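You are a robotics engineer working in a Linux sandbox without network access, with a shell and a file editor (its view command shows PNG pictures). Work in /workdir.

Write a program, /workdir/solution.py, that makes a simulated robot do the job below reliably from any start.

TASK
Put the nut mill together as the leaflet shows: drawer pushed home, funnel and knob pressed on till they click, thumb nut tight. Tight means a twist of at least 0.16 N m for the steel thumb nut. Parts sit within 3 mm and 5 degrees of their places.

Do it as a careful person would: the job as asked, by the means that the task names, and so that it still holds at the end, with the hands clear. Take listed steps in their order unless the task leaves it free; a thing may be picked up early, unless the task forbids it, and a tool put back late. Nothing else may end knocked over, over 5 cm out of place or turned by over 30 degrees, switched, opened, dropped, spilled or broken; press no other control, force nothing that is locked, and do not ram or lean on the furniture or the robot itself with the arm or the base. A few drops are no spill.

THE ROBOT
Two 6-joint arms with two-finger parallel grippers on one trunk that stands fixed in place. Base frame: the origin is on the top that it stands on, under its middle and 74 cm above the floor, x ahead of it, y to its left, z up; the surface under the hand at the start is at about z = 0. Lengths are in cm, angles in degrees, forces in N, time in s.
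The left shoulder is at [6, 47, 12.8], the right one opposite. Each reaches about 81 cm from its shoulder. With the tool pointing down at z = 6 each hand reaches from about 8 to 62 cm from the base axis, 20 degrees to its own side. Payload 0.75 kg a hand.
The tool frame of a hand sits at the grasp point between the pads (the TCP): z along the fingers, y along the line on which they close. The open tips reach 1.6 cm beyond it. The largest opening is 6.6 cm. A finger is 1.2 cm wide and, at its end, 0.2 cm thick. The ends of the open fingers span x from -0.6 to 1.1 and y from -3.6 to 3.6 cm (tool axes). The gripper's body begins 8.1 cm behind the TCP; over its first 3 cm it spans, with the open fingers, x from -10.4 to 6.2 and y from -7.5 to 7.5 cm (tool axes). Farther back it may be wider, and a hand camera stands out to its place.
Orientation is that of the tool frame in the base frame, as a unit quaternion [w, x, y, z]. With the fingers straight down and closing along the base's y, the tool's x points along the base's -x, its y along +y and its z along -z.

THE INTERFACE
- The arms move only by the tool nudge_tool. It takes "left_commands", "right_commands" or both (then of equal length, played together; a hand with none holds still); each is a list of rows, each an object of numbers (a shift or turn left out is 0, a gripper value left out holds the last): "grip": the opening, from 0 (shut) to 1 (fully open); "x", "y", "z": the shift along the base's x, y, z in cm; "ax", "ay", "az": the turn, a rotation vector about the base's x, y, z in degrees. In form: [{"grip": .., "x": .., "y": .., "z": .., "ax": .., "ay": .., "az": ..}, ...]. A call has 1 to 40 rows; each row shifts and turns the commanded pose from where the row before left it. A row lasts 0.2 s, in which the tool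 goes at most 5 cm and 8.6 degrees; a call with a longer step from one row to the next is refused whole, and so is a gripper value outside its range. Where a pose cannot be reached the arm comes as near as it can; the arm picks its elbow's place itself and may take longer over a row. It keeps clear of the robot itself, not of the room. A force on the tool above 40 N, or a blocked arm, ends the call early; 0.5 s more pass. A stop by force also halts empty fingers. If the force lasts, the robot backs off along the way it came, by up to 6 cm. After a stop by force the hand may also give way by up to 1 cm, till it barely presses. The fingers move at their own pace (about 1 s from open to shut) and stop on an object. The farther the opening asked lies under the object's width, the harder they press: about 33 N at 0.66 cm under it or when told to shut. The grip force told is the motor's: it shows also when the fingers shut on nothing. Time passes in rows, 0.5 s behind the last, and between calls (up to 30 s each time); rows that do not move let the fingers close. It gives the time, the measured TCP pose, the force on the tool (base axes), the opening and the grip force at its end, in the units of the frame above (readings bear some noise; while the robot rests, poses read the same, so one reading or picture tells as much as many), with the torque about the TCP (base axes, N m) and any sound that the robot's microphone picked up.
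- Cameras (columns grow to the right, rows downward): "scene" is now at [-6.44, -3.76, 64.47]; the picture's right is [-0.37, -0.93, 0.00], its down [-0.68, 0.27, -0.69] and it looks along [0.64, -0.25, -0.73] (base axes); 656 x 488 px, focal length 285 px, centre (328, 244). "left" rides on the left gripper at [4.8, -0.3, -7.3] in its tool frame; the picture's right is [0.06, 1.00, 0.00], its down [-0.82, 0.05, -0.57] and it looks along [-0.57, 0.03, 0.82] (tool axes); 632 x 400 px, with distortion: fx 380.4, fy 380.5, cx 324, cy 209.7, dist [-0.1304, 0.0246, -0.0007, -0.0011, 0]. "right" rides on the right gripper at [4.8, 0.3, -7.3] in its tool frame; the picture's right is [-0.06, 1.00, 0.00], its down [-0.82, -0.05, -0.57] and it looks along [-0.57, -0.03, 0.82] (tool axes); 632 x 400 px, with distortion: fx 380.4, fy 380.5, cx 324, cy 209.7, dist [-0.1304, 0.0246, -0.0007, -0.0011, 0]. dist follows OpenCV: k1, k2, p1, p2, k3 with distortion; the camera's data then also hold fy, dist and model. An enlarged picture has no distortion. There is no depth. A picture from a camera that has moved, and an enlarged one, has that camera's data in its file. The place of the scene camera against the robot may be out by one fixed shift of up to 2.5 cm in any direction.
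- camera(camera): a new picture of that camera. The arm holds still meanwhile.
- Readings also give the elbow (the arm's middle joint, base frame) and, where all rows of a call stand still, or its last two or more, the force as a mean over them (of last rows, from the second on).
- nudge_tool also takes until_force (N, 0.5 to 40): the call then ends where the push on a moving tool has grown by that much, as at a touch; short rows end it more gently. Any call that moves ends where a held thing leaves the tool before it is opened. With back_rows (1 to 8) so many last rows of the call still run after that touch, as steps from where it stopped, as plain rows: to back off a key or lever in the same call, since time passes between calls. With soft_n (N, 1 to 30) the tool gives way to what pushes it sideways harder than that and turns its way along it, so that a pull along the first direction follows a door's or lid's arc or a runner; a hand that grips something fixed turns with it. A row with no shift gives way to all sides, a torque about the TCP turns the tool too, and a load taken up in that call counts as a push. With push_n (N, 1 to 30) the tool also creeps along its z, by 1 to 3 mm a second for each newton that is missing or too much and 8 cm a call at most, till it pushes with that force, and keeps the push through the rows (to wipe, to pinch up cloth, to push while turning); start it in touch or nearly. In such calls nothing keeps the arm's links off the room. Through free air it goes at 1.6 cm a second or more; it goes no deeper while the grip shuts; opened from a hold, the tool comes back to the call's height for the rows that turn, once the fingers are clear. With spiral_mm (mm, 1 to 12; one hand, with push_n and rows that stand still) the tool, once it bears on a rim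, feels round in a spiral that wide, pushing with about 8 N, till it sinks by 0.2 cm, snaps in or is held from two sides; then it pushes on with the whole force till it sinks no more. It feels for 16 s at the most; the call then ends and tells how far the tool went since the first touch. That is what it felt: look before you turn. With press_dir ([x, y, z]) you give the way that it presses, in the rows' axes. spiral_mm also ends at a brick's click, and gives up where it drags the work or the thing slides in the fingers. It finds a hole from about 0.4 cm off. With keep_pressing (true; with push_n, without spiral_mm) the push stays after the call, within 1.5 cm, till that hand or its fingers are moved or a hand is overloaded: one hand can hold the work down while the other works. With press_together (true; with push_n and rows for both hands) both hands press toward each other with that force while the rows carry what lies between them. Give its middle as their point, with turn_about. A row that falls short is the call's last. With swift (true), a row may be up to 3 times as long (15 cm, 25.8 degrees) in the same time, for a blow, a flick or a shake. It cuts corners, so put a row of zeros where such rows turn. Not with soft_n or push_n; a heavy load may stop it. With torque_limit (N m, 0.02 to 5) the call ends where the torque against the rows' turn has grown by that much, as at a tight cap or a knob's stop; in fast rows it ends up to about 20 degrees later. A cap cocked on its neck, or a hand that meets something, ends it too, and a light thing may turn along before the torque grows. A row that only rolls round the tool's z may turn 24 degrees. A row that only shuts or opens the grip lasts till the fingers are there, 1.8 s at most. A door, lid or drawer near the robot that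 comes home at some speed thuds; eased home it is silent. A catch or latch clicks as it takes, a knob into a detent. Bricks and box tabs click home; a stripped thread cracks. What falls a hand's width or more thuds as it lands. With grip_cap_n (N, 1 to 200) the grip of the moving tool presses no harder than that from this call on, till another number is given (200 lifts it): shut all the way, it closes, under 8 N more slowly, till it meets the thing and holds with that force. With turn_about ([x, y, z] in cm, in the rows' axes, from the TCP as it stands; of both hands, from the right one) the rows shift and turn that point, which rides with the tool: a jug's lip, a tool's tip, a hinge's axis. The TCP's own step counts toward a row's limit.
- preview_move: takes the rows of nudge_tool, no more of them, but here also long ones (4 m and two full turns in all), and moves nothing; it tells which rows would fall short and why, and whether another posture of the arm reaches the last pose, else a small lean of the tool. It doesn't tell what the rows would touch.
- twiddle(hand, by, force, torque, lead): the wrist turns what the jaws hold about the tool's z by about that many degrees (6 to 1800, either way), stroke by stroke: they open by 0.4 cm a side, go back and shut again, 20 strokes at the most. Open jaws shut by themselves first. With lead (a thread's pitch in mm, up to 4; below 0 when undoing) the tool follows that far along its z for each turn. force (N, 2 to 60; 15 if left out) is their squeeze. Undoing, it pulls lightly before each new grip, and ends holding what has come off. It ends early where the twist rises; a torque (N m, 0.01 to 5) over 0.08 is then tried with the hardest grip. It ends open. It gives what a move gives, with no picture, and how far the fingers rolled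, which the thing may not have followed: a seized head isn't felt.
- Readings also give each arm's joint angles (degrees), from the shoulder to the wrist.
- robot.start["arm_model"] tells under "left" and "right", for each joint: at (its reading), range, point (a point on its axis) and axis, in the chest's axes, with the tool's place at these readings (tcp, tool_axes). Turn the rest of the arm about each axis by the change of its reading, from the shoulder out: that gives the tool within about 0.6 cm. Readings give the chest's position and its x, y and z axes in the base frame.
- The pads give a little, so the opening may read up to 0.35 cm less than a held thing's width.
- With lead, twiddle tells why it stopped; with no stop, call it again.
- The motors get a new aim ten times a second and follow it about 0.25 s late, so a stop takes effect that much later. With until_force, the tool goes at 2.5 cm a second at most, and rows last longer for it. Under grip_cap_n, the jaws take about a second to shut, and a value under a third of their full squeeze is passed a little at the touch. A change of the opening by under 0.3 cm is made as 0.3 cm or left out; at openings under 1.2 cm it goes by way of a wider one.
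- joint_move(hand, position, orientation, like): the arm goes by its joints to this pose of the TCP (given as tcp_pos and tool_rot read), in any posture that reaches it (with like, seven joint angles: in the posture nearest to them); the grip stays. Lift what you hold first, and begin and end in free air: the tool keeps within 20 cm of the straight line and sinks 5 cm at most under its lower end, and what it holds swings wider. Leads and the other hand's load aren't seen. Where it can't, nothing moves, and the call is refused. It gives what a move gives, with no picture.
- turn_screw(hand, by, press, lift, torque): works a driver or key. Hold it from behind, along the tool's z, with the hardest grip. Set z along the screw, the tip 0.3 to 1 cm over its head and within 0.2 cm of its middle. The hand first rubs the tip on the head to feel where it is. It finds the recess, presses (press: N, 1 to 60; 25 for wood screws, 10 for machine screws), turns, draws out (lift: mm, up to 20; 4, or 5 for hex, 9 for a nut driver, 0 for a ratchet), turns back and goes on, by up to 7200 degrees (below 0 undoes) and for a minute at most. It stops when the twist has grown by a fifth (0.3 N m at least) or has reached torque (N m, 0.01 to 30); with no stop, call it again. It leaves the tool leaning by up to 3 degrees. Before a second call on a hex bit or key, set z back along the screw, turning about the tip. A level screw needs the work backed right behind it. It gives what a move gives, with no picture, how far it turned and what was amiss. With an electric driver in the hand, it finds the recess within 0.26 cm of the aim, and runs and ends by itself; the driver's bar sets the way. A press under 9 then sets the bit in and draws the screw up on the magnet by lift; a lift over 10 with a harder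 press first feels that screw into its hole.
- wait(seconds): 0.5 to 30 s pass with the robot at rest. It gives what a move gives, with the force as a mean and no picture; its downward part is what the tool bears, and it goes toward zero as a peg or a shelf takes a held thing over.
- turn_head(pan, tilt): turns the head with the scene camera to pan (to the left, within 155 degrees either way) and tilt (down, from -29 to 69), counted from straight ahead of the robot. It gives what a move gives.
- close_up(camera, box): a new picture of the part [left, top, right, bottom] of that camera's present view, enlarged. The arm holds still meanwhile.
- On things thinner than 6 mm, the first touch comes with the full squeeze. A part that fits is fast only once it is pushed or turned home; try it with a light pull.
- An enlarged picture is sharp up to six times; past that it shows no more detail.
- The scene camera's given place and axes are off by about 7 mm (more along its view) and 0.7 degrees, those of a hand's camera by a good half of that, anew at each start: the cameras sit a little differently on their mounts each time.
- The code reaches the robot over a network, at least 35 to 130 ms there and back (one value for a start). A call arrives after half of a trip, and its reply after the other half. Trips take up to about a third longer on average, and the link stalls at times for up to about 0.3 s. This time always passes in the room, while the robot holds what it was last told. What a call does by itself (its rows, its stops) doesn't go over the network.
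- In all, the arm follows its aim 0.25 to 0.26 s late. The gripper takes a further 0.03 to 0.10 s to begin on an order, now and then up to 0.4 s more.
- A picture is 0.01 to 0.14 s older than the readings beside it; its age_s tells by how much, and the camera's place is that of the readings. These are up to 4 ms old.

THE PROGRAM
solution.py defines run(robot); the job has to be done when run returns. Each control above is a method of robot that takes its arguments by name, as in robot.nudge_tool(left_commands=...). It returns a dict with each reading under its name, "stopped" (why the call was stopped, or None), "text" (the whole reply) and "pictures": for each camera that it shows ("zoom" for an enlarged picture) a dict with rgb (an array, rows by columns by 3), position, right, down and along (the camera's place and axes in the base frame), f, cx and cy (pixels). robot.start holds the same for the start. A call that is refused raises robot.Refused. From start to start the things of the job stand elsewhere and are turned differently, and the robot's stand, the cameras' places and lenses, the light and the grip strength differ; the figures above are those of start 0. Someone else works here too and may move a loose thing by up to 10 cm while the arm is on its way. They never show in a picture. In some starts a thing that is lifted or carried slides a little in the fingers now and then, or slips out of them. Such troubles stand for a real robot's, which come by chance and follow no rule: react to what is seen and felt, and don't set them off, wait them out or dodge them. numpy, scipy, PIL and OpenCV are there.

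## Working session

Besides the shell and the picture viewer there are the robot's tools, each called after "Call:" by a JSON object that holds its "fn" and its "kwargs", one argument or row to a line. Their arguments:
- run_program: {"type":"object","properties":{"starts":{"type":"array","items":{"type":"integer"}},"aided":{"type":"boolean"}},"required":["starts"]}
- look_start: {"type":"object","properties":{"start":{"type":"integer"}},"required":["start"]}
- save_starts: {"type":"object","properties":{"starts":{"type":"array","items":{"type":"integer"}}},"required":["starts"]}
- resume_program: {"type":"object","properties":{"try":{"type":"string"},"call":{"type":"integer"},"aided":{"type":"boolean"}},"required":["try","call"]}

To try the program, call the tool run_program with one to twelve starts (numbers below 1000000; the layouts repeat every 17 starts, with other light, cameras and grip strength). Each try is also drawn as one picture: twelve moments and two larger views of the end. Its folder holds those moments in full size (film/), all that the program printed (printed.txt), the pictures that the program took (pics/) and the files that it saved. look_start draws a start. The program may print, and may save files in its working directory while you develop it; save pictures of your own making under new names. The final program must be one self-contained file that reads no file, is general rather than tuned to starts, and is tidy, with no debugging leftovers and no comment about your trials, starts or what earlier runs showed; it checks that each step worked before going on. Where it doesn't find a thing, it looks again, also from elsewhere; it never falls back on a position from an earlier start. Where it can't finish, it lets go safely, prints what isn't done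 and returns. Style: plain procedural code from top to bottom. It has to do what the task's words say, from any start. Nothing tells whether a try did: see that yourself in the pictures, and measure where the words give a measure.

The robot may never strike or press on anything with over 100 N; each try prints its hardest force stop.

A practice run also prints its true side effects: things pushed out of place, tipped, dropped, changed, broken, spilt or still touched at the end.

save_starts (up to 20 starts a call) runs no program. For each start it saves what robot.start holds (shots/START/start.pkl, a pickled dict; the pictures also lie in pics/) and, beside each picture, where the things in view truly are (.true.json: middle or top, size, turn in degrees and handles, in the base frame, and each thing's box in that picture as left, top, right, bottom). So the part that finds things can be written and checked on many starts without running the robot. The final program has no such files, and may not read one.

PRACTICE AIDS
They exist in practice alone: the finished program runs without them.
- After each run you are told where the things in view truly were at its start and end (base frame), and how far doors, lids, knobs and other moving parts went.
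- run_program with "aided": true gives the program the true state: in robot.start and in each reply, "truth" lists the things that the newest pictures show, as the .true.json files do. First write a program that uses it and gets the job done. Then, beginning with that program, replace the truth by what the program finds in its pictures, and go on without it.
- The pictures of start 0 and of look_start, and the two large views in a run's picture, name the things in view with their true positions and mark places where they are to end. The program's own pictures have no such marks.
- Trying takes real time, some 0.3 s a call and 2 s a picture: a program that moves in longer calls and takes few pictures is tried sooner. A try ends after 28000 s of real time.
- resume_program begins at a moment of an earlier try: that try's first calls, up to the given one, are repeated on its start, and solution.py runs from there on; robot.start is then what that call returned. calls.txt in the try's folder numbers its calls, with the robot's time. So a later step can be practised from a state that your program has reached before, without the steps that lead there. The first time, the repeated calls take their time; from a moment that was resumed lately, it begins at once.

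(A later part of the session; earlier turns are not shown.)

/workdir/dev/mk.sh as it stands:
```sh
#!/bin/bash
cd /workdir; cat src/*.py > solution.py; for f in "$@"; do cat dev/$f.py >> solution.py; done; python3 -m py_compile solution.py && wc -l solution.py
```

Call:
{"fn": "resume_program", "kwargs": {
  "try": "062_start120",
  "call": 307,
  "aided": true
}}

```text
start 120: the program ran to its end; ended at 648 s after 50 calls; force stops 0; side effects: none; picture: runs/071_start120/film.png
truly, at the start (base frame, cm): red mill body middle [32.1, -17.0, 9.2], turned -90.0 degrees; wooden mill drawer middle [18.5, 2.3, 2.3], turned -122.0 degrees; toothed ring middle [49.3, 12.0, 1.5], turned 171.0 degrees; brass bush middle [39.4, 0.1, 0.5], turned 114.0 degrees; grinding cone middle [14.8, -10.9, 4.3], turned 179.0 degrees; iron crank middle [46.9, -15.4, 1.1], turned 89.0 degrees; black washer middle [4.2, -32.4, 0.4], turned 139.0 degrees; cream feed funnel middle [36.5, -33.2, 3.2], turned 90.0 degrees; wooden crank knob middle [33.3, -48.3, 1.6], turned -88.0 degrees; steel thumb nut middle [11.8, -16.8, 0.8], turned 129.0 degrees; long sleeve middle [46.0, 46.5, 5.6], turned 90.0 degrees; steel spout middle [38.7, 42.7, 2.0], turned 90.0 degrees; hopper middle [44.5, 33.0, 3.9], turned 90.0 degrees; peg board middle [46.0, 55.5, 1.5], turned -90.0 degrees; green portion slide middle [29.5, 35.3, 1.6], turned 0.0 degrees; long sleeve middle [46.0, 64.5, 5.6], turned 90.0 degrees
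truly, at the end (base frame, cm): red mill body middle [32.1, -17.0, 9.2], turned -90.0 degrees; wooden mill drawer middle [34.0, -17.0, 3.7], turned -90.0 degrees; toothed ring middle [36.0, -17.0, 9.0], turned 90.0 degrees; grinding cone middle [35.9, -17.0, 12.0], turned -179.0 degrees; iron crank middle [21.1, -33.2, 1.1], turned 90.0 degrees; black washer middle [4.2, -32.4, 0.4], turned 139.0 degrees; cream feed funnel middle [36.5, -33.2, 3.2], turned 90.0 degrees; wooden crank knob middle [33.3, -48.3, 1.6], turned -88.0 degrees; steel thumb nut middle [24.1, -45.2, 0.8], turned 67.0 degrees; long sleeve middle [46.0, 46.5, 5.6], turned 90.0 degrees; steel spout middle [38.7, 42.7, 2.0], turned 90.0 degrees; filler base middle [27.5, 55.5, 8.7], turned -90.0 degrees; green portion slide middle [29.5, 35.3, 1.6], turned 0.0 degrees; hopper middle [44.5, 33.0, 3.9], turned 90.0 degrees; long sleeve middle [46.0, 64.5, 5.6], turned 90.0 degrees; peg board middle [46.0, 55.5, 1.5], turned -90.0 degrees
_stop
    if name=='funnel': raise Enough()
                       ^^^^^^^^^^^^^^
<run_path>.Enough
```

```bash
cd /workdir && grep -E "INJECT|grip|peck|SEAT|PRINT" runs/071_start120/log.txt | cut -c1-150; dev/mk.sh && cp solution.py final_d.py && awk 'length>120' solution.py | wc -l; diff final_c.py final_d.py; md5sum solution.py
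```

```text
[323] INJECT high hold 1.35
[325] grip cone w 1.35 0.82 327 0.15 0.03 2.39 0.45 0.17 31.29 o 2
[327] grip cone w 1.35 0.76 400 0.04 -0.00 -0.06 -0.04 -0.15 -0.14 o 3
[354] peck cone True 0.07
[358] SEAT cone -0.04 sup 0.89 -0.01 -0.03 -0.04 0.08 -0.25 90.38 true ('-0.10 0.00 0.00 -179.00', 0) o 6
2409 solution.py
0
1808a1809,1810
>     if name == 'cone':  # it may slide a long way, down to its square head
>         slides += [shift(z=down) @ turn(z=yaw) for down in (1.4, 1.9, 2.4, 2.9) for yaw in (0, -30, 30)]
69f05ba6e29b1d72d0ca927edb96b385  solution.py
```

Call:
{"fn": "run_program", "kwargs": {
  "starts": [260,261,262,263,264,265,266,267,268,269,270,271]
}}

```text
start 260: the program ran to its end; ended at 1094 s after 682 calls; force stops 0; side effects: none; picture: runs/072_start260/film.png
truly, at the start (base frame, cm): red mill body middle [30.8, -16.1, 9.2], turned -88.0 degrees; wooden mill drawer middle [35.7, 0.6, 2.3], turned -94.0 degrees; toothed ring middle [22.4, 12.0, 1.5], turned 11.0 degrees; brass bush middle [46.0, -0.1, 0.5], turned -173.0 degrees; grinding cone middle [35.4, 11.2, 4.3], turned 16.0 degrees; iron crank middle [34.3, -51.3, 1.1], turned 162.0 degrees; black washer middle [9.6, -25.9, 0.4], turned 43.0 degrees; cream feed funnel middle [38.9, -39.9, 3.2], turned 99.0 degrees; wooden crank knob middle [25.6, -35.6, 1.6], turned -14.0 degrees; steel thumb nut middle [24.9, -28.0, 0.8], turned 144.0 degrees; long sleeve middle [46.0, 46.5, 5.6], turned 90.0 degrees; steel spout middle [38.7, 42.7, 2.0], turned 90.0 degrees; hopper middle [44.5, 33.0, 3.9], turned 90.0 degrees; long sleeve middle [46.0, 64.5, 5.6], turned 90.0 degrees; peg board middle [46.0, 55.5, 1.5], turned -90.0 degrees; green portion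 slide middle [29.5, 35.3, 1.6], turned 0.0 degrees
truly, at the end (base frame, cm): red mill body middle [30.8, -16.1, 9.2], turned -88.0 degrees; wooden mill drawer middle [32.8, -16.0, 3.7], turned -88.0 degrees; toothed ring middle [34.7, -16.0, 9.0], turned -88.0 degrees; grinding cone middle [34.7, -16.0, 12.0], turned -178.0 degrees; iron crank middle [34.9, -20.1, 15.8], turned -88.0 degrees; black washer middle [34.8, -16.0, 16.8], turned 24.0 degrees; cream feed funnel middle [34.7, -16.0, 10.7], turned 118.0 degrees; wooden crank knob middle [35.1, -24.6, 16.9], turned -3.0 degrees; steel thumb nut middle [34.7, -16.0, 18.0], turned 88.0 degrees; long sleeve middle [46.0, 46.5, 5.6], turned 90.0 degrees; steel spout middle [38.7, 42.7, 2.0], turned 90.0 degrees; filler base middle [27.5, 55.5, 8.7], turned -90.0 degrees; green portion slide middle [29.5, 35.3, 1.6], turned 0.0 degrees; hopper middle [44.5, 33.0, 3.9], turned 90.0 degrees; long sleeve middle [46.0, 64.5, 5.6], turned 90.0 degrees; peg board middle [46.0, 55.5, 1.5], turned -90.0 degrees
The nut mill is assembled.

start 261: the program ran to its end; ended at 1004 s after 610 calls; force stops 0; side effects: none; picture: runs/072_start261/film.png
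truly, at the start (base frame, cm): red mill body middle [26.6, -17.6, 9.2], turned -94.0 degrees; wooden mill drawer middle [20.2, -0.1, 2.3], turned 87.0 degrees; toothed ring middle [37.7, -0.6, 1.5], turned -41.0 degrees; grinding cone middle [30.2, 10.0, 4.3], turned 104.0 degrees; iron crank middle [20.8, -39.1, 1.1], turned 161.0 degrees; black washer middle [12.5, -31.0, 0.4], turned -46.0 degrees; cream feed funnel middle [36.0, -38.5, 3.2], turned 71.0 degrees; wooden crank knob middle [6.7, -21.9, 1.6], turned 51.0 degrees; steel thumb nut middle [23.8, -32.1, 0.8], turned -74.0 degrees; long sleeve middle [41.0, 46.5, 5.6], turned 90.0 degrees; steel spout middle [33.7, 42.7, 2.0], turned 90.0 degrees; hopper middle [39.5, 33.0, 3.9], turned 90.0 degrees; peg board middle [41.0, 55.5, 1.5], turned -90.0 degrees; leaflet middle [56.9, 55.5, 13.3], turned -90.0 degrees; long sleeve middle [41.0, 64.5, 5.6], turned 90.0 degrees; green portion slide middle [24.5, 35.3, 1.6], turned 0.0 degrees
truly, at the end (base frame, cm): red mill body middle [26.6, -17.6, 9.2], turned -94.0 degrees; wooden mill drawer middle [28.6, -17.8, 3.7], turned -94.0 degrees; toothed ring middle [30.5, -17.9, 9.0], turned -94.0 degrees; brass bush middle [30.6, -17.9, 7.2], turned -26.0 degrees; grinding cone middle [30.5, -17.9, 12.0], turned 177.0 degrees; iron crank middle [30.3, -22.0, 15.8], turned -93.0 degrees; black washer middle [30.6, -17.9, 16.8], turned -65.0 degrees; cream feed funnel middle [30.5, -17.9, 10.7], turned 82.0 degrees; wooden crank knob middle [30.0, -26.5, 16.9], turned -27.0 degrees; steel thumb nut middle [30.5, -17.9, 18.0], turned -18.0 degrees; long sleeve middle [41.0, 46.5, 5.6], turned 90.0 degrees; steel spout middle [33.7, 42.7, 2.0], turned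 90.0 degrees; hopper middle [39.5, 33.0, 3.9], turned 90.0 degrees; green portion slide middle [24.5, 35.3, 1.6], turned 0.0 degrees; filler base middle [22.5, 55.5, 8.7], turned -90.0 degrees; peg board middle [41.0, 55.5, 1.5], turned -90.0 degrees
The nut mill is assembled.

start 262: the program ran to its end; ended at 1011 s after 656 calls; force stops 0; side effects: none; picture: runs/072_start262/film.png
truly, at the start (base frame, cm): red mill body middle [28.8, -19.7, 9.2], turned -97.0 degrees; wooden mill drawer middle [16.5, 6.7, 2.3], turned -116.0 degrees; toothed ring middle [38.2, -5.1, 1.5], turned -91.0 degrees; brass bush middle [40.7, 1.4, 0.5], turned -5.0 degrees; grinding cone middle [42.6, 10.0, 4.3], turned 33.0 degrees; iron crank middle [30.5, -50.0, 1.1], turned -105.0 degrees; black washer middle [27.1, -35.0, 0.4], turned 88.0 degrees; cream feed funnel middle [42.7, -41.1, 3.2], turned -82.0 degrees; wooden crank knob middle [12.0, -31.4, 1.6], turned 161.0 degrees; steel thumb nut middle [16.0, -7.6, 0.8], turned -100.0 degrees; long sleeve middle [46.0, 46.5, 5.6], turned 90.0 degrees; steel spout middle [38.7, 42.7, 2.0], turned 90.0 degrees; hopper middle [44.5, 33.0, 3.9], turned 90.0 degrees; long sleeve middle [46.0, 64.5, 5.6], turned 90.0 degrees; peg board middle [46.0, 55.5, 1.5], turned -90.0 degrees; leaflet middle [61.8, 55.5, 13.3], turned -90.0 degrees
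truly, at the end (base frame, cm): red mill body middle [28.8, -19.7, 9.2], turned -97.0 degrees; wooden mill drawer middle [30.7, -19.9, 3.7], turned -97.0 degrees; toothed ring middle [32.6, -20.2, 9.0], turned -97.0 degrees; brass bush middle [32.6, -20.2, 7.2], turned -21.0 degrees; grinding cone middle [32.7, -20.2, 12.0], turned -6.0 degrees; iron crank middle [32.2, -24.2, 15.8], turned -96.0 degrees; black washer middle [32.7, -20.2, 16.8], turned 112.0 degrees; cream feed funnel middle [32.7, -20.2, 10.7], turned -74.0 degrees; wooden crank knob middle [31.7, -28.8, 16.9], turned 83.0 degrees; steel thumb nut middle [32.7, -20.2, 18.0], turned -126.0 degrees; long sleeve middle [46.0, 46.5, 5.6], turned 90.0 degrees; steel spout middle [38.7, 42.7, 2.0], turned 90.0 degrees; filler base middle [27.5, 55.5, 8.7], turned -90.0 degrees; green portion slide middle [29.5, 35.3, 1.6], turned 0.0 degrees; hopper middle [44.5, 33.0, 3.9], turned 90.0 degrees; peg board middle [46.0, 55.5, 1.5], turned -90.0 degrees
The nut mill is assembled.

start 263: the program ran to its end; ended at 1157 s after 698 calls; force stops 0; side effects: none; picture: runs/072_start263/film.png
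truly, at the start (base frame, cm): red mill body middle [28.8, -13.3, 9.2], turned -87.0 degrees; wooden mill drawer middle [16.2, 4.5, 2.3], turned 95.0 degrees; toothed ring middle [32.1, 1.0, 1.5], turned 83.0 degrees; brass bush middle [16.4, 14.5, 0.5], turned 53.0 degrees; grinding cone middle [30.2, 9.4, 4.3], turned 39.0 degrees; iron crank middle [27.1, -28.8, 1.1], turned -90.0 degrees; black washer middle [25.2, -40.2, 0.4], turned 157.0 degrees; cream feed funnel middle [38.5, -35.8, 3.2], turned 111.0 degrees; wooden crank knob middle [9.7, -15.4, 1.6], turned 137.0 degrees; steel thumb nut middle [8.1, -31.3, 0.8], turned 116.0 degrees; green hopper lid middle [24.5, 23.0, 1.6], turned 90.0 degrees; leaflet middle [56.9, -17.0, 13.3], turned -90.0 degrees; hopper middle [39.5, 33.0, 3.9], turned 90.0 degrees; green portion slide middle [24.5, 35.3, 1.6], turned 0.0 degrees
truly, at the end (base frame, cm): red mill body middle [28.8, -13.3, 9.2], turned -87.0 degrees; wooden mill drawer middle [30.7, -13.2, 3.7], turned -87.0 degrees; toothed ring middle [32.7, -13.1, 9.0], turned 92.0 degrees; grinding cone middle [32.7, -13.2, 12.0], turned 3.0 degrees; iron crank middle [32.8, -17.3, 15.8], turned -87.0 degrees; black washer middle [32.7, -13.2, 16.8], turned -171.0 degrees; cream feed funnel middle [32.7, -13.1, 10.7], turned 107.0 degrees; wooden crank knob middle [33.0, -21.8, 16.9], turned 87.0 degrees; steel thumb nut middle [32.7, -13.2, 18.0], turned 100.0 degrees; long sleeve middle [41.0, 46.5, 5.6], turned 90.0 degrees; steel spout middle [33.7, 42.7, 2.0], turned 90.0 degrees; hopper middle [39.5, 33.0, 3.9], turned 90.0 degrees; green portion slide middle [24.5, 35.3, 1.6], turned 0.0 degrees; long sleeve middle [41.0, 64.5, 5.6], turned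 90.0 degrees; filler base middle [22.5, 55.5, 8.7], turned -90.0 degrees; peg board middle [41.0, 55.5, 1.5], turned -90.0 degrees
Trying again: the bush is not in the hand.
The nut mill is assembled.

start 264: the program ran to its end; ended at 2116 s after 769 calls; force stops 0; side effects: none; picture: runs/072_start264/film.png
truly, at the start (base frame, cm): red mill body middle [34.4, -21.2, 9.2], turned -99.0 degrees; wooden mill drawer middle [28.5, 0.4, 2.3], turned 46.0 degrees; toothed ring middle [44.7, -5.1, 1.5], turned -103.0 degrees; brass bush middle [15.6, -13.6, 0.5], turned -22.0 degrees; grinding cone middle [41.1, 10.5, 4.3], turned -83.0 degrees; iron crank middle [29.8, -37.3, 1.1], turned -9.0 degrees; black washer middle [19.6, -12.5, 0.4], turned -86.0 degrees; cream feed funnel middle [43.0, -39.7, 3.2], turned 92.0 degrees; wooden crank knob middle [18.1, -32.8, 1.6], turned -126.0 degrees; steel thumb nut middle [18.2, -26.6, 0.8], turned -147.0 degrees; green hopper lid middle [29.5, 18.0, 1.6], turned 90.0 degrees; hopper middle [44.5, 28.0, 3.9], turned 90.0 degrees; green portion slide middle [29.5, 30.3, 1.6], turned 0.0 degrees; leaflet middle [61.6, -23.3, 13.3], turned -89.0 degrees; steel spout middle [38.7, 37.7, 2.0], turned 90.0 degrees
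truly, at the end (base frame, cm): red mill body middle [34.4, -21.2, 9.2], turned -99.0 degrees; wooden mill drawer middle [36.4, -21.5, 3.7], turned -99.0 degrees; toothed ring middle [38.3, -21.8, 9.0], turned -99.0 degrees; brass bush middle [38.3, -21.8, 7.2], turned -56.0 degrees; grinding cone middle [38.4, -21.8, 12.0], turned -88.0 degrees; iron crank middle [29.8, -37.3, 1.1], turned -9.0 degrees; black washer middle [19.6, -12.5, 0.4], turned -86.0 degrees; cream feed funnel middle [38.9, -22.2, 11.6], turned 95.0 degrees; wooden crank knob middle [18.1, -32.8, 1.6], turned -126.0 degrees; steel thumb nut middle [14.6, -3.0, 0.8], turned -114.0 degrees; long sleeve middle [46.0, 41.5, 5.6], turned 90.0 degrees; filler base middle [27.5, 50.5, 8.7], turned -90.0 degrees; steel spout middle [38.7, 37.7, 2.0], turned 90.0 degrees; long sleeve middle [46.0, 59.5, 5.6], turned 90.0 degrees; green portion slide middle [29.5, 30.3, 1.6], turned 0.0 degrees; peg board middle [46.0, 50.5, 1.5], turned -90.0 degrees
Trying again: the right arm was stopped: stopped in row 6 (right hand): the held thing left the tool; the commanded pose is now the measured one.
Trying again: the right arm was stopped: stopped in row 6 (right hand): the held thing left the tool; the commanded pose is now the measured one.
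Trying again: the right arm was stopped: stopped in row 22 (right hand): the held thing left the tool; the commanded pose is now the measured one.
Trying again: the funnel cannot be found.
Trying again: the funnel cannot be found.
Trying again: the funnel cannot be found.
Not done: the funnel could not be put in its place; not fitted: funnel, crank, washer, nut, knob.

start 265: the program ran to its end; ended at 996 s after 598 calls; force stops 0; side effects: none; picture: runs/072_start265/film.png
truly, at the start (base frame, cm): red mill body middle [31.4, -18.1, 9.2], turned -91.0 degrees; wooden mill drawer middle [21.8, 6.5, 2.3], turned -27.0 degrees; toothed ring middle [42.6, 14.2, 1.5], turned 177.0 degrees; grinding cone middle [37.3, -5.0, 4.3], turned 0.0 degrees; iron crank middle [46.8, -47.4, 1.1], turned -71.0 degrees; black washer middle [21.7, -50.0, 0.4], turned 48.0 degrees; cream feed funnel middle [44.7, -33.3, 3.2], turned 90.0 degrees; wooden crank knob middle [27.5, -43.2, 1.6], turned 78.0 degrees; steel thumb nut middle [33.1, -34.7, 0.8], turned -26.0 degrees; long sleeve middle [46.0, 46.5, 5.6], turned 90.0 degrees; steel spout middle [38.7, 42.7, 2.0], turned 90.0 degrees; filler base middle [27.5, 55.5, 8.7], turned -90.0 degrees; green portion slide middle [29.5, 35.3, 1.6], turned 0.0 degrees; hopper middle [44.5, 33.0, 3.9], turned 90.0 degrees; peg board middle [46.0, 55.5, 1.5], turned -90.0 degrees; green hopper lid middle [29.5, 23.0, 1.6], turned 90.0 degrees
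truly, at the end (base frame, cm): red mill body middle [31.4, -18.1, 9.2], turned -91.0 degrees; wooden mill drawer middle [33.3, -18.2, 3.7], turned -91.0 degrees; toothed ring middle [35.3, -18.2, 9.0], turned 89.0 degrees; brass bush middle [35.3, -18.2, 7.2], turned -50.0 degrees; grinding cone middle [35.3, -18.2, 12.0], turned 0.0 degrees; iron crank middle [35.3, -22.3, 15.8], turned -90.0 degrees; black washer middle [35.3, -18.2, 16.8], turned 102.0 degrees; cream feed funnel middle [35.3, -18.2, 10.7], turned 134.0 degrees; wooden crank knob middle [35.3, -26.8, 16.9], turned 88.0 degrees; steel thumb nut middle [35.3, -18.2, 18.0], turned -6.0 degrees; long sleeve middle [46.0, 46.5, 5.6], turned 90.0 degrees; steel spout middle [38.7, 42.7, 2.0], turned 90.0 degrees; filler base middle [27.5, 55.5, 8.7], turned -90.0 degrees; green portion slide middle [29.5, 35.3, 1.6], turned 0.0 degrees; hopper middle [44.5, 33.0, 3.9], turned 90.0 degrees; peg board middle [46.0, 55.5, 1.5], turned -90.0 degrees
Trying again: the ring is not where it was.
The nut mill is assembled.

start 266: the program ran to its end; ended at 1090 s after 635 calls; force stops 0; side effects: none; picture: runs/072_start266/film.png
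truly, at the start (base frame, cm): red mill body middle [31.3, -10.2, 9.2], turned -77.0 degrees; wooden mill drawer middle [20.3, 9.6, 2.3], turned -99.0 degrees; toothed ring middle [46.9, 9.3, 1.5], turned -10.0 degrees; brass bush middle [47.0, -10.2, 0.5], turned -85.0 degrees; grinding cone middle [39.4, 9.3, 4.3], turned 45.0 degrees; iron crank middle [29.1, -31.7, 1.1], turned 28.0 degrees; black washer middle [25.1, -40.5, 0.4], turned -119.0 degrees; cream feed funnel middle [44.4, -31.0, 3.2], turned 91.0 degrees; wooden crank knob middle [18.5, -29.9, 1.6], turned -22.0 degrees; steel thumb nut middle [44.5, -42.3, 0.8], turned -38.0 degrees; green hopper lid middle [29.5, 23.0, 1.6], turned 90.0 degrees; hopper middle [44.5, 33.0, 3.9], turned 90.0 degrees; leaflet middle [61.9, -17.0, 13.3], turned -90.0 degrees; green portion slide middle [29.5, 35.3, 1.6], turned 0.0 degrees; steel spout middle [38.7, 42.7, 2.0], turned 90.0 degrees
truly, at the end (base frame, cm): red mill body middle [31.3, -10.2, 9.2], turned -77.0 degrees; wooden mill drawer middle [33.3, -9.8, 3.7], turned -77.0 degrees; toothed ring middle [35.1, -9.4, 9.0], turned -77.0 degrees; brass bush middle [35.2, -9.3, 7.2], turned -61.0 degrees; grinding cone middle [35.2, -9.3, 12.0], turned -78.0 degrees; iron crank middle [36.1, -13.3, 15.8], turned -78.0 degrees; black washer middle [35.2, -9.4, 16.8], turned -71.0 degrees; cream feed funnel middle [35.2, -9.3, 10.7], turned 103.0 degrees; wooden crank knob middle [37.1, -17.8, 16.9], turned -42.0 degrees; steel thumb nut middle [35.2, -9.3, 18.0], turned 17.0 degrees; long sleeve middle [46.0, 46.5, 5.6], turned 90.0 degrees; steel spout middle [38.7, 42.7, 2.0], turned 90.0 degrees; filler base middle [27.5, 55.5, 8.7], turned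 -90.0 degrees; green portion slide middle [29.5, 35.3, 1.6], turned 0.0 degrees; hopper middle [44.5, 33.0, 3.9], turned 90.0 degrees; peg board middle [46.0, 55.5, 1.5], turned -90.0 degrees
The nut mill is assembled.

start 267: the program ran to its end; ended at 1202 s after 736 calls; force stops 0; side effects: none; picture: runs/072_start267/film.png
truly, at the start (base frame, cm): red mill body middle [33.2, -18.1, 9.2], turned -89.0 degrees; wooden mill drawer middle [21.2, 2.2, 2.3], turned -173.0 degrees; toothed ring middle [43.6, -3.0, 1.5], turned -95.0 degrees; brass bush middle [37.6, 11.0, 0.5], turned 136.0 degrees; grinding cone middle [43.9, 18.0, 4.3], turned 19.0 degrees; iron crank middle [47.7, -46.7, 1.1], turned -175.0 degrees; black washer middle [48.4, -12.9, 0.4], turned -111.0 degrees; cream feed funnel middle [42.0, -35.8, 3.2], turned 82.0 degrees; wooden crank knob middle [48.1, -22.0, 1.6], turned -130.0 degrees; steel thumb nut middle [14.0, -35.0, 0.8], turned 77.0 degrees; green hopper lid middle [29.5, 23.0, 1.6], turned 90.0 degrees; leaflet middle [61.9, -17.0, 13.3], turned -90.0 degrees; hopper middle [44.5, 33.0, 3.9], turned 90.0 degrees; green portion slide middle [29.5, 35.3, 1.6], turned 0.0 degrees
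truly, at the end (base frame, cm): red mill body middle [33.2, -18.1, 9.2], turned -89.0 degrees; wooden mill drawer middle [35.1, -18.2, 3.7], turned -89.0 degrees; toothed ring middle [37.0, -18.0, 9.0], turned -89.0 degrees; grinding cone middle [37.0, -18.0, 12.0], turned -89.0 degrees; iron crank middle [37.1, -22.1, 15.8], turned -89.0 degrees; black washer middle [37.1, -18.0, 16.8], turned 141.0 degrees; cream feed funnel middle [37.1, -18.0, 10.7], turned 76.0 degrees; wooden crank knob middle [37.1, -26.6, 16.9], turned -161.0 degrees; steel thumb nut middle [37.1, -18.0, 18.0], turned 79.0 degrees; long sleeve middle [46.0, 46.5, 5.6], turned 90.0 degrees; steel spout middle [38.7, 42.7, 2.0], turned 90.0 degrees; filler base middle [27.5, 55.5, 8.7], turned -90.0 degrees; green portion slide middle [29.5, 35.3, 1.6], turned 0.0 degrees; hopper middle [44.5, 33.0, 3.9], turned 90.0 degrees; long sleeve middle [46.0, 64.5, 5.6], turned 90.0 degrees; peg board middle [46.0, 55.5, 1.5], turned -90.0 degrees
The nut mill is assembled.

start 268: the program ran to its end; ended at 1078 s after 643 calls; force stops 0; side effects: none; picture: runs/072_start268/film.png
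truly, at the start (base frame, cm): red mill body middle [32.1, -17.0, 9.2], turned -90.0 degrees; wooden mill drawer middle [31.1, -1.7, 2.3], turned -84.0 degrees; toothed ring middle [44.0, -3.6, 1.5], turned -84.0 degrees; brass bush middle [18.6, 3.1, 0.5], turned -56.0 degrees; grinding cone middle [25.5, 9.3, 4.3], turned -131.0 degrees; iron crank middle [26.0, -36.7, 1.1], turned 138.0 degrees; black washer middle [13.3, -10.0, 0.4], turned -127.0 degrees; cream feed funnel middle [42.1, -35.1, 3.2], turned 2.0 degrees; wooden crank knob middle [7.0, -20.0, 1.6], turned 151.0 degrees; steel thumb nut middle [47.3, -21.8, 0.8], turned 125.0 degrees; long sleeve middle [46.0, 46.5, 5.6], turned 90.0 degrees; steel spout middle [38.7, 42.7, 2.0], turned 90.0 degrees; hopper middle [44.5, 33.0, 3.9], turned 90.0 degrees; long sleeve middle [46.0, 64.5, 5.6], turned 90.0 degrees; peg board middle [46.0, 55.5, 1.5], turned -90.0 degrees; leaflet middle [61.8, 55.5, 13.3], turned -90.0 degrees
truly, at the end (base frame, cm): red mill body middle [32.1, -17.0, 9.2], turned -90.0 degrees; wooden mill drawer middle [34.1, -17.0, 3.7], turned -90.0 degrees; toothed ring middle [36.0, -17.0, 9.0], turned -90.0 degrees; grinding cone middle [36.0, -17.0, 12.0], turned -179.0 degrees; iron crank middle [36.1, -21.1, 15.8], turned -89.0 degrees; black washer middle [36.1, -17.0, 16.8], turned -153.0 degrees; cream feed funnel middle [36.0, -17.0, 10.7], turned -2.0 degrees; wooden crank knob middle [36.1, -25.6, 16.9], turned 82.0 degrees; steel thumb nut middle [36.0, -17.0, 18.0], turned 168.0 degrees; long sleeve middle [46.0, 46.5, 5.6], turned 90.0 degrees; steel spout middle [38.7, 42.7, 2.0], turned 90.0 degrees; filler base middle [27.5, 55.5, 8.7], turned -90.0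 degrees; green portion slide middle [29.5, 35.3, 1.6], turned 0.0 degrees; hopper middle [44.5, 33.0, 3.9], turned 90.0 degrees; long sleeve middle [46.0, 64.5, 5.6], turned 90.0 degrees; peg board middle [46.0, 55.5, 1.5], turned -90.0 degrees
Trying again: the ring needs another hold.
Trying again: the ring needs another hold.
The nut mill is assembled.

start 269: the program ran to its end; ended at 1188 s after 711 calls; force stops 0; side effects: none; picture: runs/072_start269/film.png
truly, at the start (base frame, cm): red mill body middle [32.9, -17.8, 9.2], turned -88.0 degrees; wooden mill drawer middle [18.2, 1.3, 2.3], turned -115.0 degrees; toothed ring middle [45.5, 4.0, 1.5], turned -32.0 degrees; grinding cone middle [41.2, 12.0, 4.3], turned -20.0 degrees; iron crank middle [11.9, -17.3, 1.1], turned -76.0 degrees; black washer middle [47.9, -17.6, 0.4], turned 35.0 degrees; cream feed funnel middle [38.6, -39.1, 3.2], turned 100.0 degrees; wooden crank knob middle [23.5, -51.2, 1.6], turned 80.0 degrees; steel thumb nut middle [27.9, -37.3, 0.8], turned -135.0 degrees; green hopper lid middle [29.5, 23.0, 1.6], turned 90.0 degrees; hopper middle [44.5, 33.0, 3.9], turned 90.0 degrees; leaflet middle [61.9, -17.0, 13.3], turned -90.0 degrees; green portion slide middle [29.5, 35.3, 1.6], turned 0.0 degrees
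truly, at the end (base frame, cm): red mill body middle [32.9, -17.8, 9.2], turned -88.0 degrees; wooden mill drawer middle [34.9, -17.7, 3.7], turned -88.0 degrees; toothed ring middle [36.8, -17.6, 9.0], turned -88.0 degrees; brass bush middle [36.8, -17.6, 7.2], turned -36.0 degrees; grinding cone middle [36.8, -17.6, 12.0], turned -88.0 degrees; iron crank middle [37.0, -21.8, 15.8], turned -88.0 degrees; black washer middle [36.9, -17.7, 16.8], turned 171.0 degrees; cream feed funnel middle [36.8, -17.6, 10.7], turned 118.0 degrees; wooden crank knob middle [37.2, -26.3, 16.9], turned 53.0 degrees; steel thumb nut middle [36.8, -17.6, 18.0], turned -109.0 degrees; long sleeve middle [46.0, 46.5, 5.6], turned 90.0 degrees; steel spout middle [38.7, 42.7, 2.0], turned 90.0 degrees; filler base middle [27.5, 55.5, 8.7], turned -90.0 degrees; green portion slide middle [29.5, 35.3, 1.6], turned 0.0 degrees; hopper middle [44.5, 33.0, 3.9], turned 90.0 degrees; long sleeve middle [46.0, 64.5, 5.6], turned 90.0 degrees
The nut mill is assembled.

start 270: the program ran to its end; ended at 1375 s after 871 calls; force stops 0; side effects: none; picture: runs/072_start270/film.png
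truly, at the start (base frame, cm): red mill body middle [29.7, -17.0, 9.2], turned -90.0 degrees; wooden mill drawer middle [25.1, 1.7, 2.3], turned -118.0 degrees; toothed ring middle [45.7, -5.1, 1.5], turned 92.0 degrees; brass bush middle [41.3, 19.7, 0.5], turned -163.0 degrees; grinding cone middle [38.0, 11.8, 4.3], turned 161.0 degrees; iron crank middle [28.7, -36.7, 1.1], turned 79.0 degrees; black washer middle [46.4, -14.5, 0.4], turned -157.0 degrees; cream feed funnel middle [43.8, -33.1, 3.2], turned 94.0 degrees; wooden crank knob middle [11.5, -27.7, 1.6], turned -52.0 degrees; steel thumb nut middle [37.1, -45.0, 0.8], turned 131.0 degrees; green hopper lid middle [29.5, 23.0, 1.6], turned 90.0 degrees; leaflet middle [62.1, -20.6, 13.3], turned -90.0 degrees; hopper middle [44.5, 33.0, 3.9], turned 90.0 degrees; green portion slide middle [29.5, 35.3, 1.6], turned 0.0 degrees
truly, at the end (base frame, cm): red mill body middle [29.7, -17.0, 9.2], turned -90.0 degrees; wooden mill drawer middle [31.6, -16.9, 3.7], turned -90.0 degrees; toothed ring middle [33.5, -17.0, 9.0], turned 91.0 degrees; grinding cone middle [33.6, -16.9, 12.0], turned 90.0 degrees; iron crank middle [33.6, -21.1, 15.8], turned -90.0 degrees; black washer middle [33.6, -17.0, 16.8], turned -156.0 degrees; cream feed funnel middle [33.6, -16.9, 10.7], turned 139.0 degrees; wooden crank knob middle [33.7, -25.6, 16.9], turned -83.0 degrees; steel thumb nut middle [33.6, -17.0, 18.0], turned 172.0 degrees; long sleeve middle [46.0, 46.5, 5.6], turned 90.0 degrees; steel spout middle [38.7, 42.7, 2.0], turned 90.0 degrees; filler base middle [27.5, 55.5, 8.7], turned -90.0 degrees; green portion slide middle [29.5, 35.3, 1.6], turned 0.0 degrees; hopper middle [44.5, 33.0, 3.9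], turned 90.0 degrees; long sleeve middle [46.0, 64.5, 5.6], turned 90.0 degrees; peg board middle [46.0, 55.5, 1.5], turned -90.0 degrees
Trying again: the ring cannot be fitted as it sits in the hand.
The nut mill is assembled.

start 271: the program ran to its end; ended at 1071 s after 684 calls; force stops 0; side effects: none; picture: runs/072_start271/film.png
truly, at the start (base frame, cm): red mill body middle [31.6, -17.6, 9.2], turned -87.0 degrees; wooden mill drawer middle [21.4, 6.3, 2.3], turned 69.0 degrees; toothed ring middle [33.9, 5.2, 1.5], turned -91.0 degrees; brass bush middle [41.6, 10.0, 0.5], turned 83.0 degrees; grinding cone middle [43.7, -3.6, 4.3], turned 22.0 degrees; iron crank middle [2.3, -28.6, 1.1], turned 113.0 degrees; black washer middle [21.0, -32.7, 0.4], turned 153.0 degrees; cream feed funnel middle [40.0, -39.7, 3.2], turned 159.0 degrees; wooden crank knob middle [24.7, -45.5, 1.6], turned 141.0 degrees; steel thumb nut middle [47.1, -17.6, 0.8], turned 4.0 degrees; long sleeve middle [46.0, 46.5, 5.6], turned 90.0 degrees; steel spout middle [38.7, 42.7, 2.0], turned 90.0 degrees; hopper middle [44.5, 33.0, 3.9], turned 90.0 degrees; long sleeve middle [46.0, 64.5, 5.6], turned 90.0 degrees; peg board middle [46.0, 55.5, 1.5], turned -90.0 degrees; leaflet middle [61.9, 55.5, 13.3], turned -90.0 degrees
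truly, at the end (base frame, cm): red mill body middle [31.6, -17.6, 9.2], turned -87.0 degrees; wooden mill drawer middle [33.5, -17.5, 3.7], turned -87.0 degrees; toothed ring middle [35.5, -17.4, 9.0], turned -86.0 degrees; brass bush middle [35.5, -17.4, 7.2], turned -17.0 degrees; grinding cone middle [35.5, -17.4, 12.0], turned 4.0 degrees; iron crank middle [35.8, -21.5, 15.8], turned -86.0 degrees; black washer middle [35.6, -17.4, 16.8], turned 170.0 degrees; cream feed funnel middle [35.5, -17.4, 10.7], turned -175.0 degrees; wooden crank knob middle [36.1, -26.0, 16.9], turned 170.0 degrees; steel thumb nut middle [35.5, -17.4, 18.0], turned 32.0 degrees; long sleeve middle [46.0, 46.5, 5.6], turned 90.0 degrees; steel spout middle [38.7, 42.7, 2.0], turned 90.0 degrees; filler base middle [27.5, 55.5, 8.7], turned -90.0 degrees; green portion slide middle [29.5, 35.3, 1.6], turned 0.0 degrees; hopper middle [44.5, 33.0, 3.9], turned 90.0 degrees; long sleeve middle [46.0, 64.5, 5.6], turned 90.0 degrees
The nut mill is assembled.
```

```bash
cd /workdir; md5sum solution.py final_d.py; wc -l solution.py; ls runs | tail -20; ls runs/072_start264 | head; cat runs/072_start264/printed.txt | tail -40
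```

```text
69f05ba6e29b1d72d0ca927edb96b385  solution.py
69f05ba6e29b1d72d0ca927edb96b385  final_d.py
2409 solution.py
070_start253
070_start254
070_start255
070_start256
070_start257
070_start258
070_start259
071_start120
072_start260
072_start261
072_start262
072_start263
072_start264
072_start265
072_start266
072_start267
072_start268
072_start269
072_start270
072_start271
calls.txt
film
film.png
pics
printed.txt
solution.py
Trying again: the right arm was stopped: stopped in row 6 (right hand): the held thing left the tool; the commanded pose is now the measured one.
Trying again: the right arm was stopped: stopped in row 6 (right hand): the held thing left the tool; the commanded pose is now the measured one.
Trying again: the right arm was stopped: stopped in row 22 (right hand): the held thing left the tool; the commanded pose is now the measured one.
Trying again: the funnel cannot be found.
Trying again: the funnel cannot be found.
Trying again: the funnel cannot be found.
Not done: the funnel could not be put in its place; not fitted: funnel, crank, washer, nut, knob.
```

View /workdir/runs/072_start264/film.png

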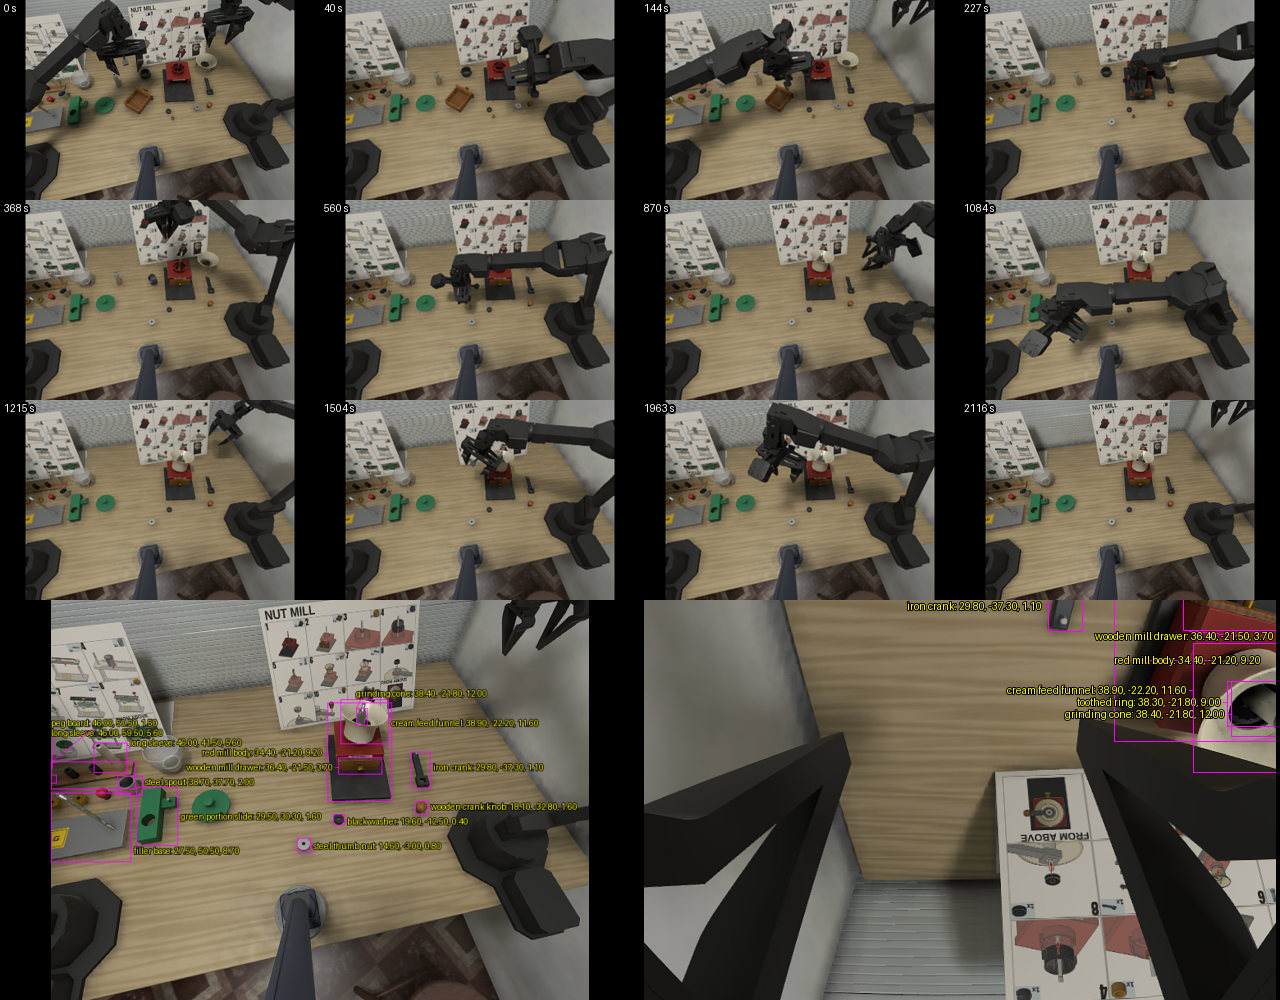

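```bash
cd /workdir; ls runs/072_start264/pics | wc -l; ls runs/072_start264/film; grep -n "left the tool" runs/072_start264/calls.txt | head; wc -l runs/072_start264/calls.txt; wc -l src/*.py
```

```text
722
00_0s.png
01_40s.png
02_144s.png
03_227s.png
04_368s.png
05_560s.png
06_870s.png
07_1084s.png
08_1215s.png
09_1504s.png
10_1963s.png
11_2116s.png
769 runs/072_start264/calls.txt
    88 src/a_head.py
   191 src/b_solid.py
   147 src/c_view.py
   235 src/d_parts.py
   350 src/e_arm.py
   242 src/f_look.py
   371 src/g_find.py
   317 src/h_hold.py
   265 src/i_fit.py
   203 src/j_main.py
  2409 total
```

```bash
cd /workdir; cat src/a_head.py src/j_main.py
```

```text
"""Assemble the nut mill: drawer, bush, ring, cone, funnel, crank, washer, thumb nut, knob.

Lengths are in cm and poses are 4x4 matrices. Every part is described by a small
solid model whose edges are fitted to the pictures.
"""
import itertools
from collections import defaultdict
from types import SimpleNamespace

import cv2
import numpy as np
from scipy import ndimage
from scipy.optimize import least_squares
from scipy.spatial import KDTree
from scipy.spatial.transform import Rotation


# ---------------------------------------------------------------- geometry

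def frame(at=(0, 0, 0), rot=None):
    pose = np.eye(4)
    pose[:3, 3] = at
    if rot is not None:
        pose[:3, :3] = rot
    return pose


def shift(x=0.0, y=0.0, z=0.0):
    return frame((x, y, z))


def turn(x=0.0, y=0.0, z=0.0):
    """The pose that turns by this rotation vector, in degrees."""
    return frame(rot=cv2.Rodrigues(np.radians([float(x), float(y), float(z)]))[0])


def motion(step):
    """Six numbers (shift, rotation vector in degrees) as a pose."""
    return shift(*step[:3]) @ turn(*step[3:])


def numbers(pose):
    return np.r_[pose[:3, 3], Rotation.from_matrix(pose[:3, :3]).as_rotvec(degrees=True)]


def inverse(pose):
    return frame(-pose[:3, :3].T @ pose[:3, 3], pose[:3, :3].T)


def moved(pose, points):
    return np.asarray(points, float) @ pose[:3, :3].T + pose[:3, 3]


def unit(vectors):
    return vectors / (np.linalg.norm(vectors, axis=-1, keepdims=True) + 1e-12)


def dot(a, b):
    return np.einsum('...i,...i', a, b)


def wrap(angle, cycle=360.0):
    return (angle + cycle / 2) % cycle - cycle / 2


def turn_about(point, x=0.0, y=0.0, z=0.0):
    return shift(*point) @ turn(x, y, z) @ shift(*-point)


def heading(pose):
    return np.degrees(np.arctan2(pose[1, 0], pose[0, 0]))


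def lean(pose):
    return np.degrees(np.arccos(np.clip(pose[2, 2], -1, 1)))


def pose_gap(one, other):
    """The distance between two poses, with ten degrees counted as a centimetre."""
    return np.linalg.norm(numbers(inverse(one) @ other) * [1, 1, 1, 0.1, 0.1, 0.1])


def standing(x, y, yaw=0.0, z=0.0):
    return shift(x, y, z) @ turn(z=yaw)


def leaning(roll, pitch=0.0):
    return turn(y=pitch) @ turn(x=roll)


# ---------------------------------------------------------------- the job

NEARLY_HOME = {'drawer': 9.5, 'funnel': 0.9, 'nut': 1.1, 'knob': 0.8}


def rise(arm):
    """Get a hand out of whatever it was doing, and back to its side."""
    job = arm.job
    if arm.held is not None and short_of_seat(job, arm.held, tool(arm) @ arm.grip) is not None:
        let_go(arm, 4.0)
    elif arm.held is None and pose_gap(tool(arm), pose_at(arm, REST)) > 2:
        if job.reply[arm.hand + '_grip_force'] > 2:
            set_opening(arm, opening(arm) + 1.2)
        back_off(arm, np.clip(24 - tool(arm)[2, 3], 0, 5))
    path, low = [angles_now(arm)], tool(arm)[2, 3]
    for height in (min(low + 4, 29), min(low + 8, 29), 29):
        path += joint_line(arm, path[-1], raised(arm, path[-1], height), 1.5)
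    play_rows(arm, path)
    stand_back(arm)


def get_ready(job):
    """Find the mill and the things around it, and calibrate both arms and the scene camera on the mill."""
    for arm in (job.left, job.right):
        rise(arm)
    job.place = {}
    find_mill(job)
    survey(job, parts=False)
    calibrate_arm(job.right, 9)
    stand_back(job.right)
    align_scene_camera(job)
    survey(job)
    try:
        calibrate_arm(job.left, 6)
    except Trouble as trouble:
        print(f'Going on with one hand: {trouble}.')
        job.left.sightings = []
    search(job, list(SEATS))


def in_drawers_way(job, name):
    x, y, z = moved(inverse(job.mill) @ job.place[name], POINTS[name]).T
    return np.any((z > 1.1) & (-23 - z / 2 < x) & (x < -5) & (np.abs(y) < 6.5 + z / 4))


def shut_in_later(job, name):
    """Whether a part lies near the mill, where those that go on before it will keep the right hand from it."""
    now, order = job.place, list(SEATS)
    if np.linalg.norm((now[name] - job.mill)[:2, 3]) > 20:
        return False
    job.place = now | {other: job.mill @ SEATS[other] for other in order[:order.index(name)]}
    barred = fitting_grasp(job, name, now[name]) is None
    job.place = now
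    return barred


def clear_the_way(job, name):
    """Move the loose parts that this one would run into, and those that the growing mill would shut in."""
    for other in SEATS:
        if other != name and other not in job.fitted:
            if name == 'funnel' and other not in job.place:
                search(job, [other])
            if other in job.place and name == 'drawer' and in_drawers_way(job, other):
                if not relay(job, other):
                    raise Trouble(f'the {other} lies in the way of the drawer')
            elif other in job.place and shut_in_later(job, other):
                relay(job, other)


def make_room(job, name):
    """Move the nearest loose part that may keep the hands from this one; False if there is none to move."""
    tree = KDTree(moved(job.place[name], POINTS[name]))
    gaps = {other: tree.query(moved(pose, POINTS[other]))[0].min() - POINTS[other][:, 2].max()
            for other, pose in job.place.items() if other != name and other not in job.fitted}
    return any(relay(job, other) for other in sorted(gaps, key=gaps.get) if gaps[other] < 3)


def fetch(job, name):
    """Get a part into the right hand, in a hold in which it can be fitted."""
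    if name not in job.place and not search(job, [name]):
        job.mirages.clear()
        raise Lost(f'the {name} cannot be found')
    clear_the_way(job, name)
    for _ in range(5):
        grasp = fitting_grasp(job, name, job.place[name])
        if grasp is not None:
            take(job.right, name, grasp)
            job.right.fitting = True
            return
        if not relay(job, name) and not make_room(job, name):
            job.mirages[name].append(job.place.pop(name)[:2, 3])
            break
    raise Trouble(f'the {name} is out of reach')


def finish(job, name, short):
    """Push, press or screw home a part that is on the mill; how far short of its place it then is."""
    arm = job.right
    if name == 'drawer':
        push_drawer(arm, short)
    elif name == 'nut':
        tighten_nut(arm)
    elif name in ('funnel', 'knob') and not job.clicks:
        for stride in (0.3, 0.8, 1.3):
            press_on(arm, name, stride)
            if job.clicks:
                break
        else:
            job.doubts.append(f'the {name} was not heard to click')
    elif name != 'knob':
        return short
    if name == 'knob':
        look_at_mill(job, name, 0.4)
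        point_crank(job)
    return look_at_mill(job, name, 0.4)


def install(job, name):
    """Bring a part to its place from wherever it is."""
    arm = job.right
    for hand in (job.left, arm):
        if hand.held is not None and not hand.fitting:
            put_down(hand)
    short = short_of_seat(job, name) if name in job.place else None
    if short is None or short > NEARLY_HOME.get(name, 0.3):
        if arm.held is None:
            fetch(job, name)
        put_on(arm)
        short = look_at_mill(job, name, 0.4)
    if short is not None and short <= NEARLY_HOME.get(name, 0.3):
        short = finish(job, name, short)
    if short is None or abs(short) > 0.3:
        raise Trouble(f'the {name} is not in its place')
    job.fitted.append(name)


def take_stock(job, name):
    """After a mishap, get the hands clear and see where everything is."""
    job.upset = True
    for arm in (job.right, job.left):
        rise(arm)
        if arm.held is not None:
            measure_grip(arm)
    refind_mill(job)
    if job.right.held != name and look_at_mill(job, name, 0.78 if name == 'knob' else 0.65) is None:
        if name in job.place and short_of_seat(job, name) is not None:
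            del job.place[name]
    survey(job)


def persevere(job, name):
    """Install a part, beginning again after each mishap, ten times at most; a vain search counts for three."""
    upset, patience = False, 10
    while patience > 0:
        try:
            if upset:
                take_stock(job, name)
            return install(job, name)
        except MISHAPS as trouble:
            print(f'Trying again: {trouble}.')
            upset = not isinstance(trouble, Surprise)
            patience -= 3 if isinstance(trouble, Lost) else 1
    raise Trouble(f'the {name} could not be put in its place')


def assemble(job):
    for _ in range(3):
        try:
            get_ready(job)
            break
        except MISHAPS as trouble:
            print(f'Looking again: {trouble}.')
    else:
        raise Trouble('the robot could not get its bearings')
    for name in SEATS:
        persevere(job, name)


def leave_off(job):
    """Put down whatever is still held and take both hands away."""
    for arm in (job.right, job.left):
        try:
            rise(arm)
            if arm.held is not None:
                put_down(arm)
                stand_back(arm)
        except MISHAPS as trouble:
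            print(f'The {arm.hand} hand is not clear: {trouble}.')


def run(robot):
    job = SimpleNamespace(robot=robot, reply=robot.start, mill=shift(200), scene_fix=np.eye(4), overview=None,
                          place={}, fitted=[], clutter=ROBOT_POINTS, specks=ROBOT_POINTS, mirages=defaultdict(list),
                          margin=MARGINS[0], clicks=0, upset=False, doubts=[], dice=np.random.default_rng(0))
    job.left, job.right = make_arm(job, 'left'), make_arm(job, 'right')
    try:
        assemble(job)
    except Trouble as trouble:
        job.doubts.append(f'{trouble}; not fitted: ' + ', '.join(name for name in SEATS if name not in job.fitted))
        leave_off(job)
    print('Not done: ' + '; '.join(job.doubts) + '.' if job.doubts else 'The nut mill is assembled.')
```

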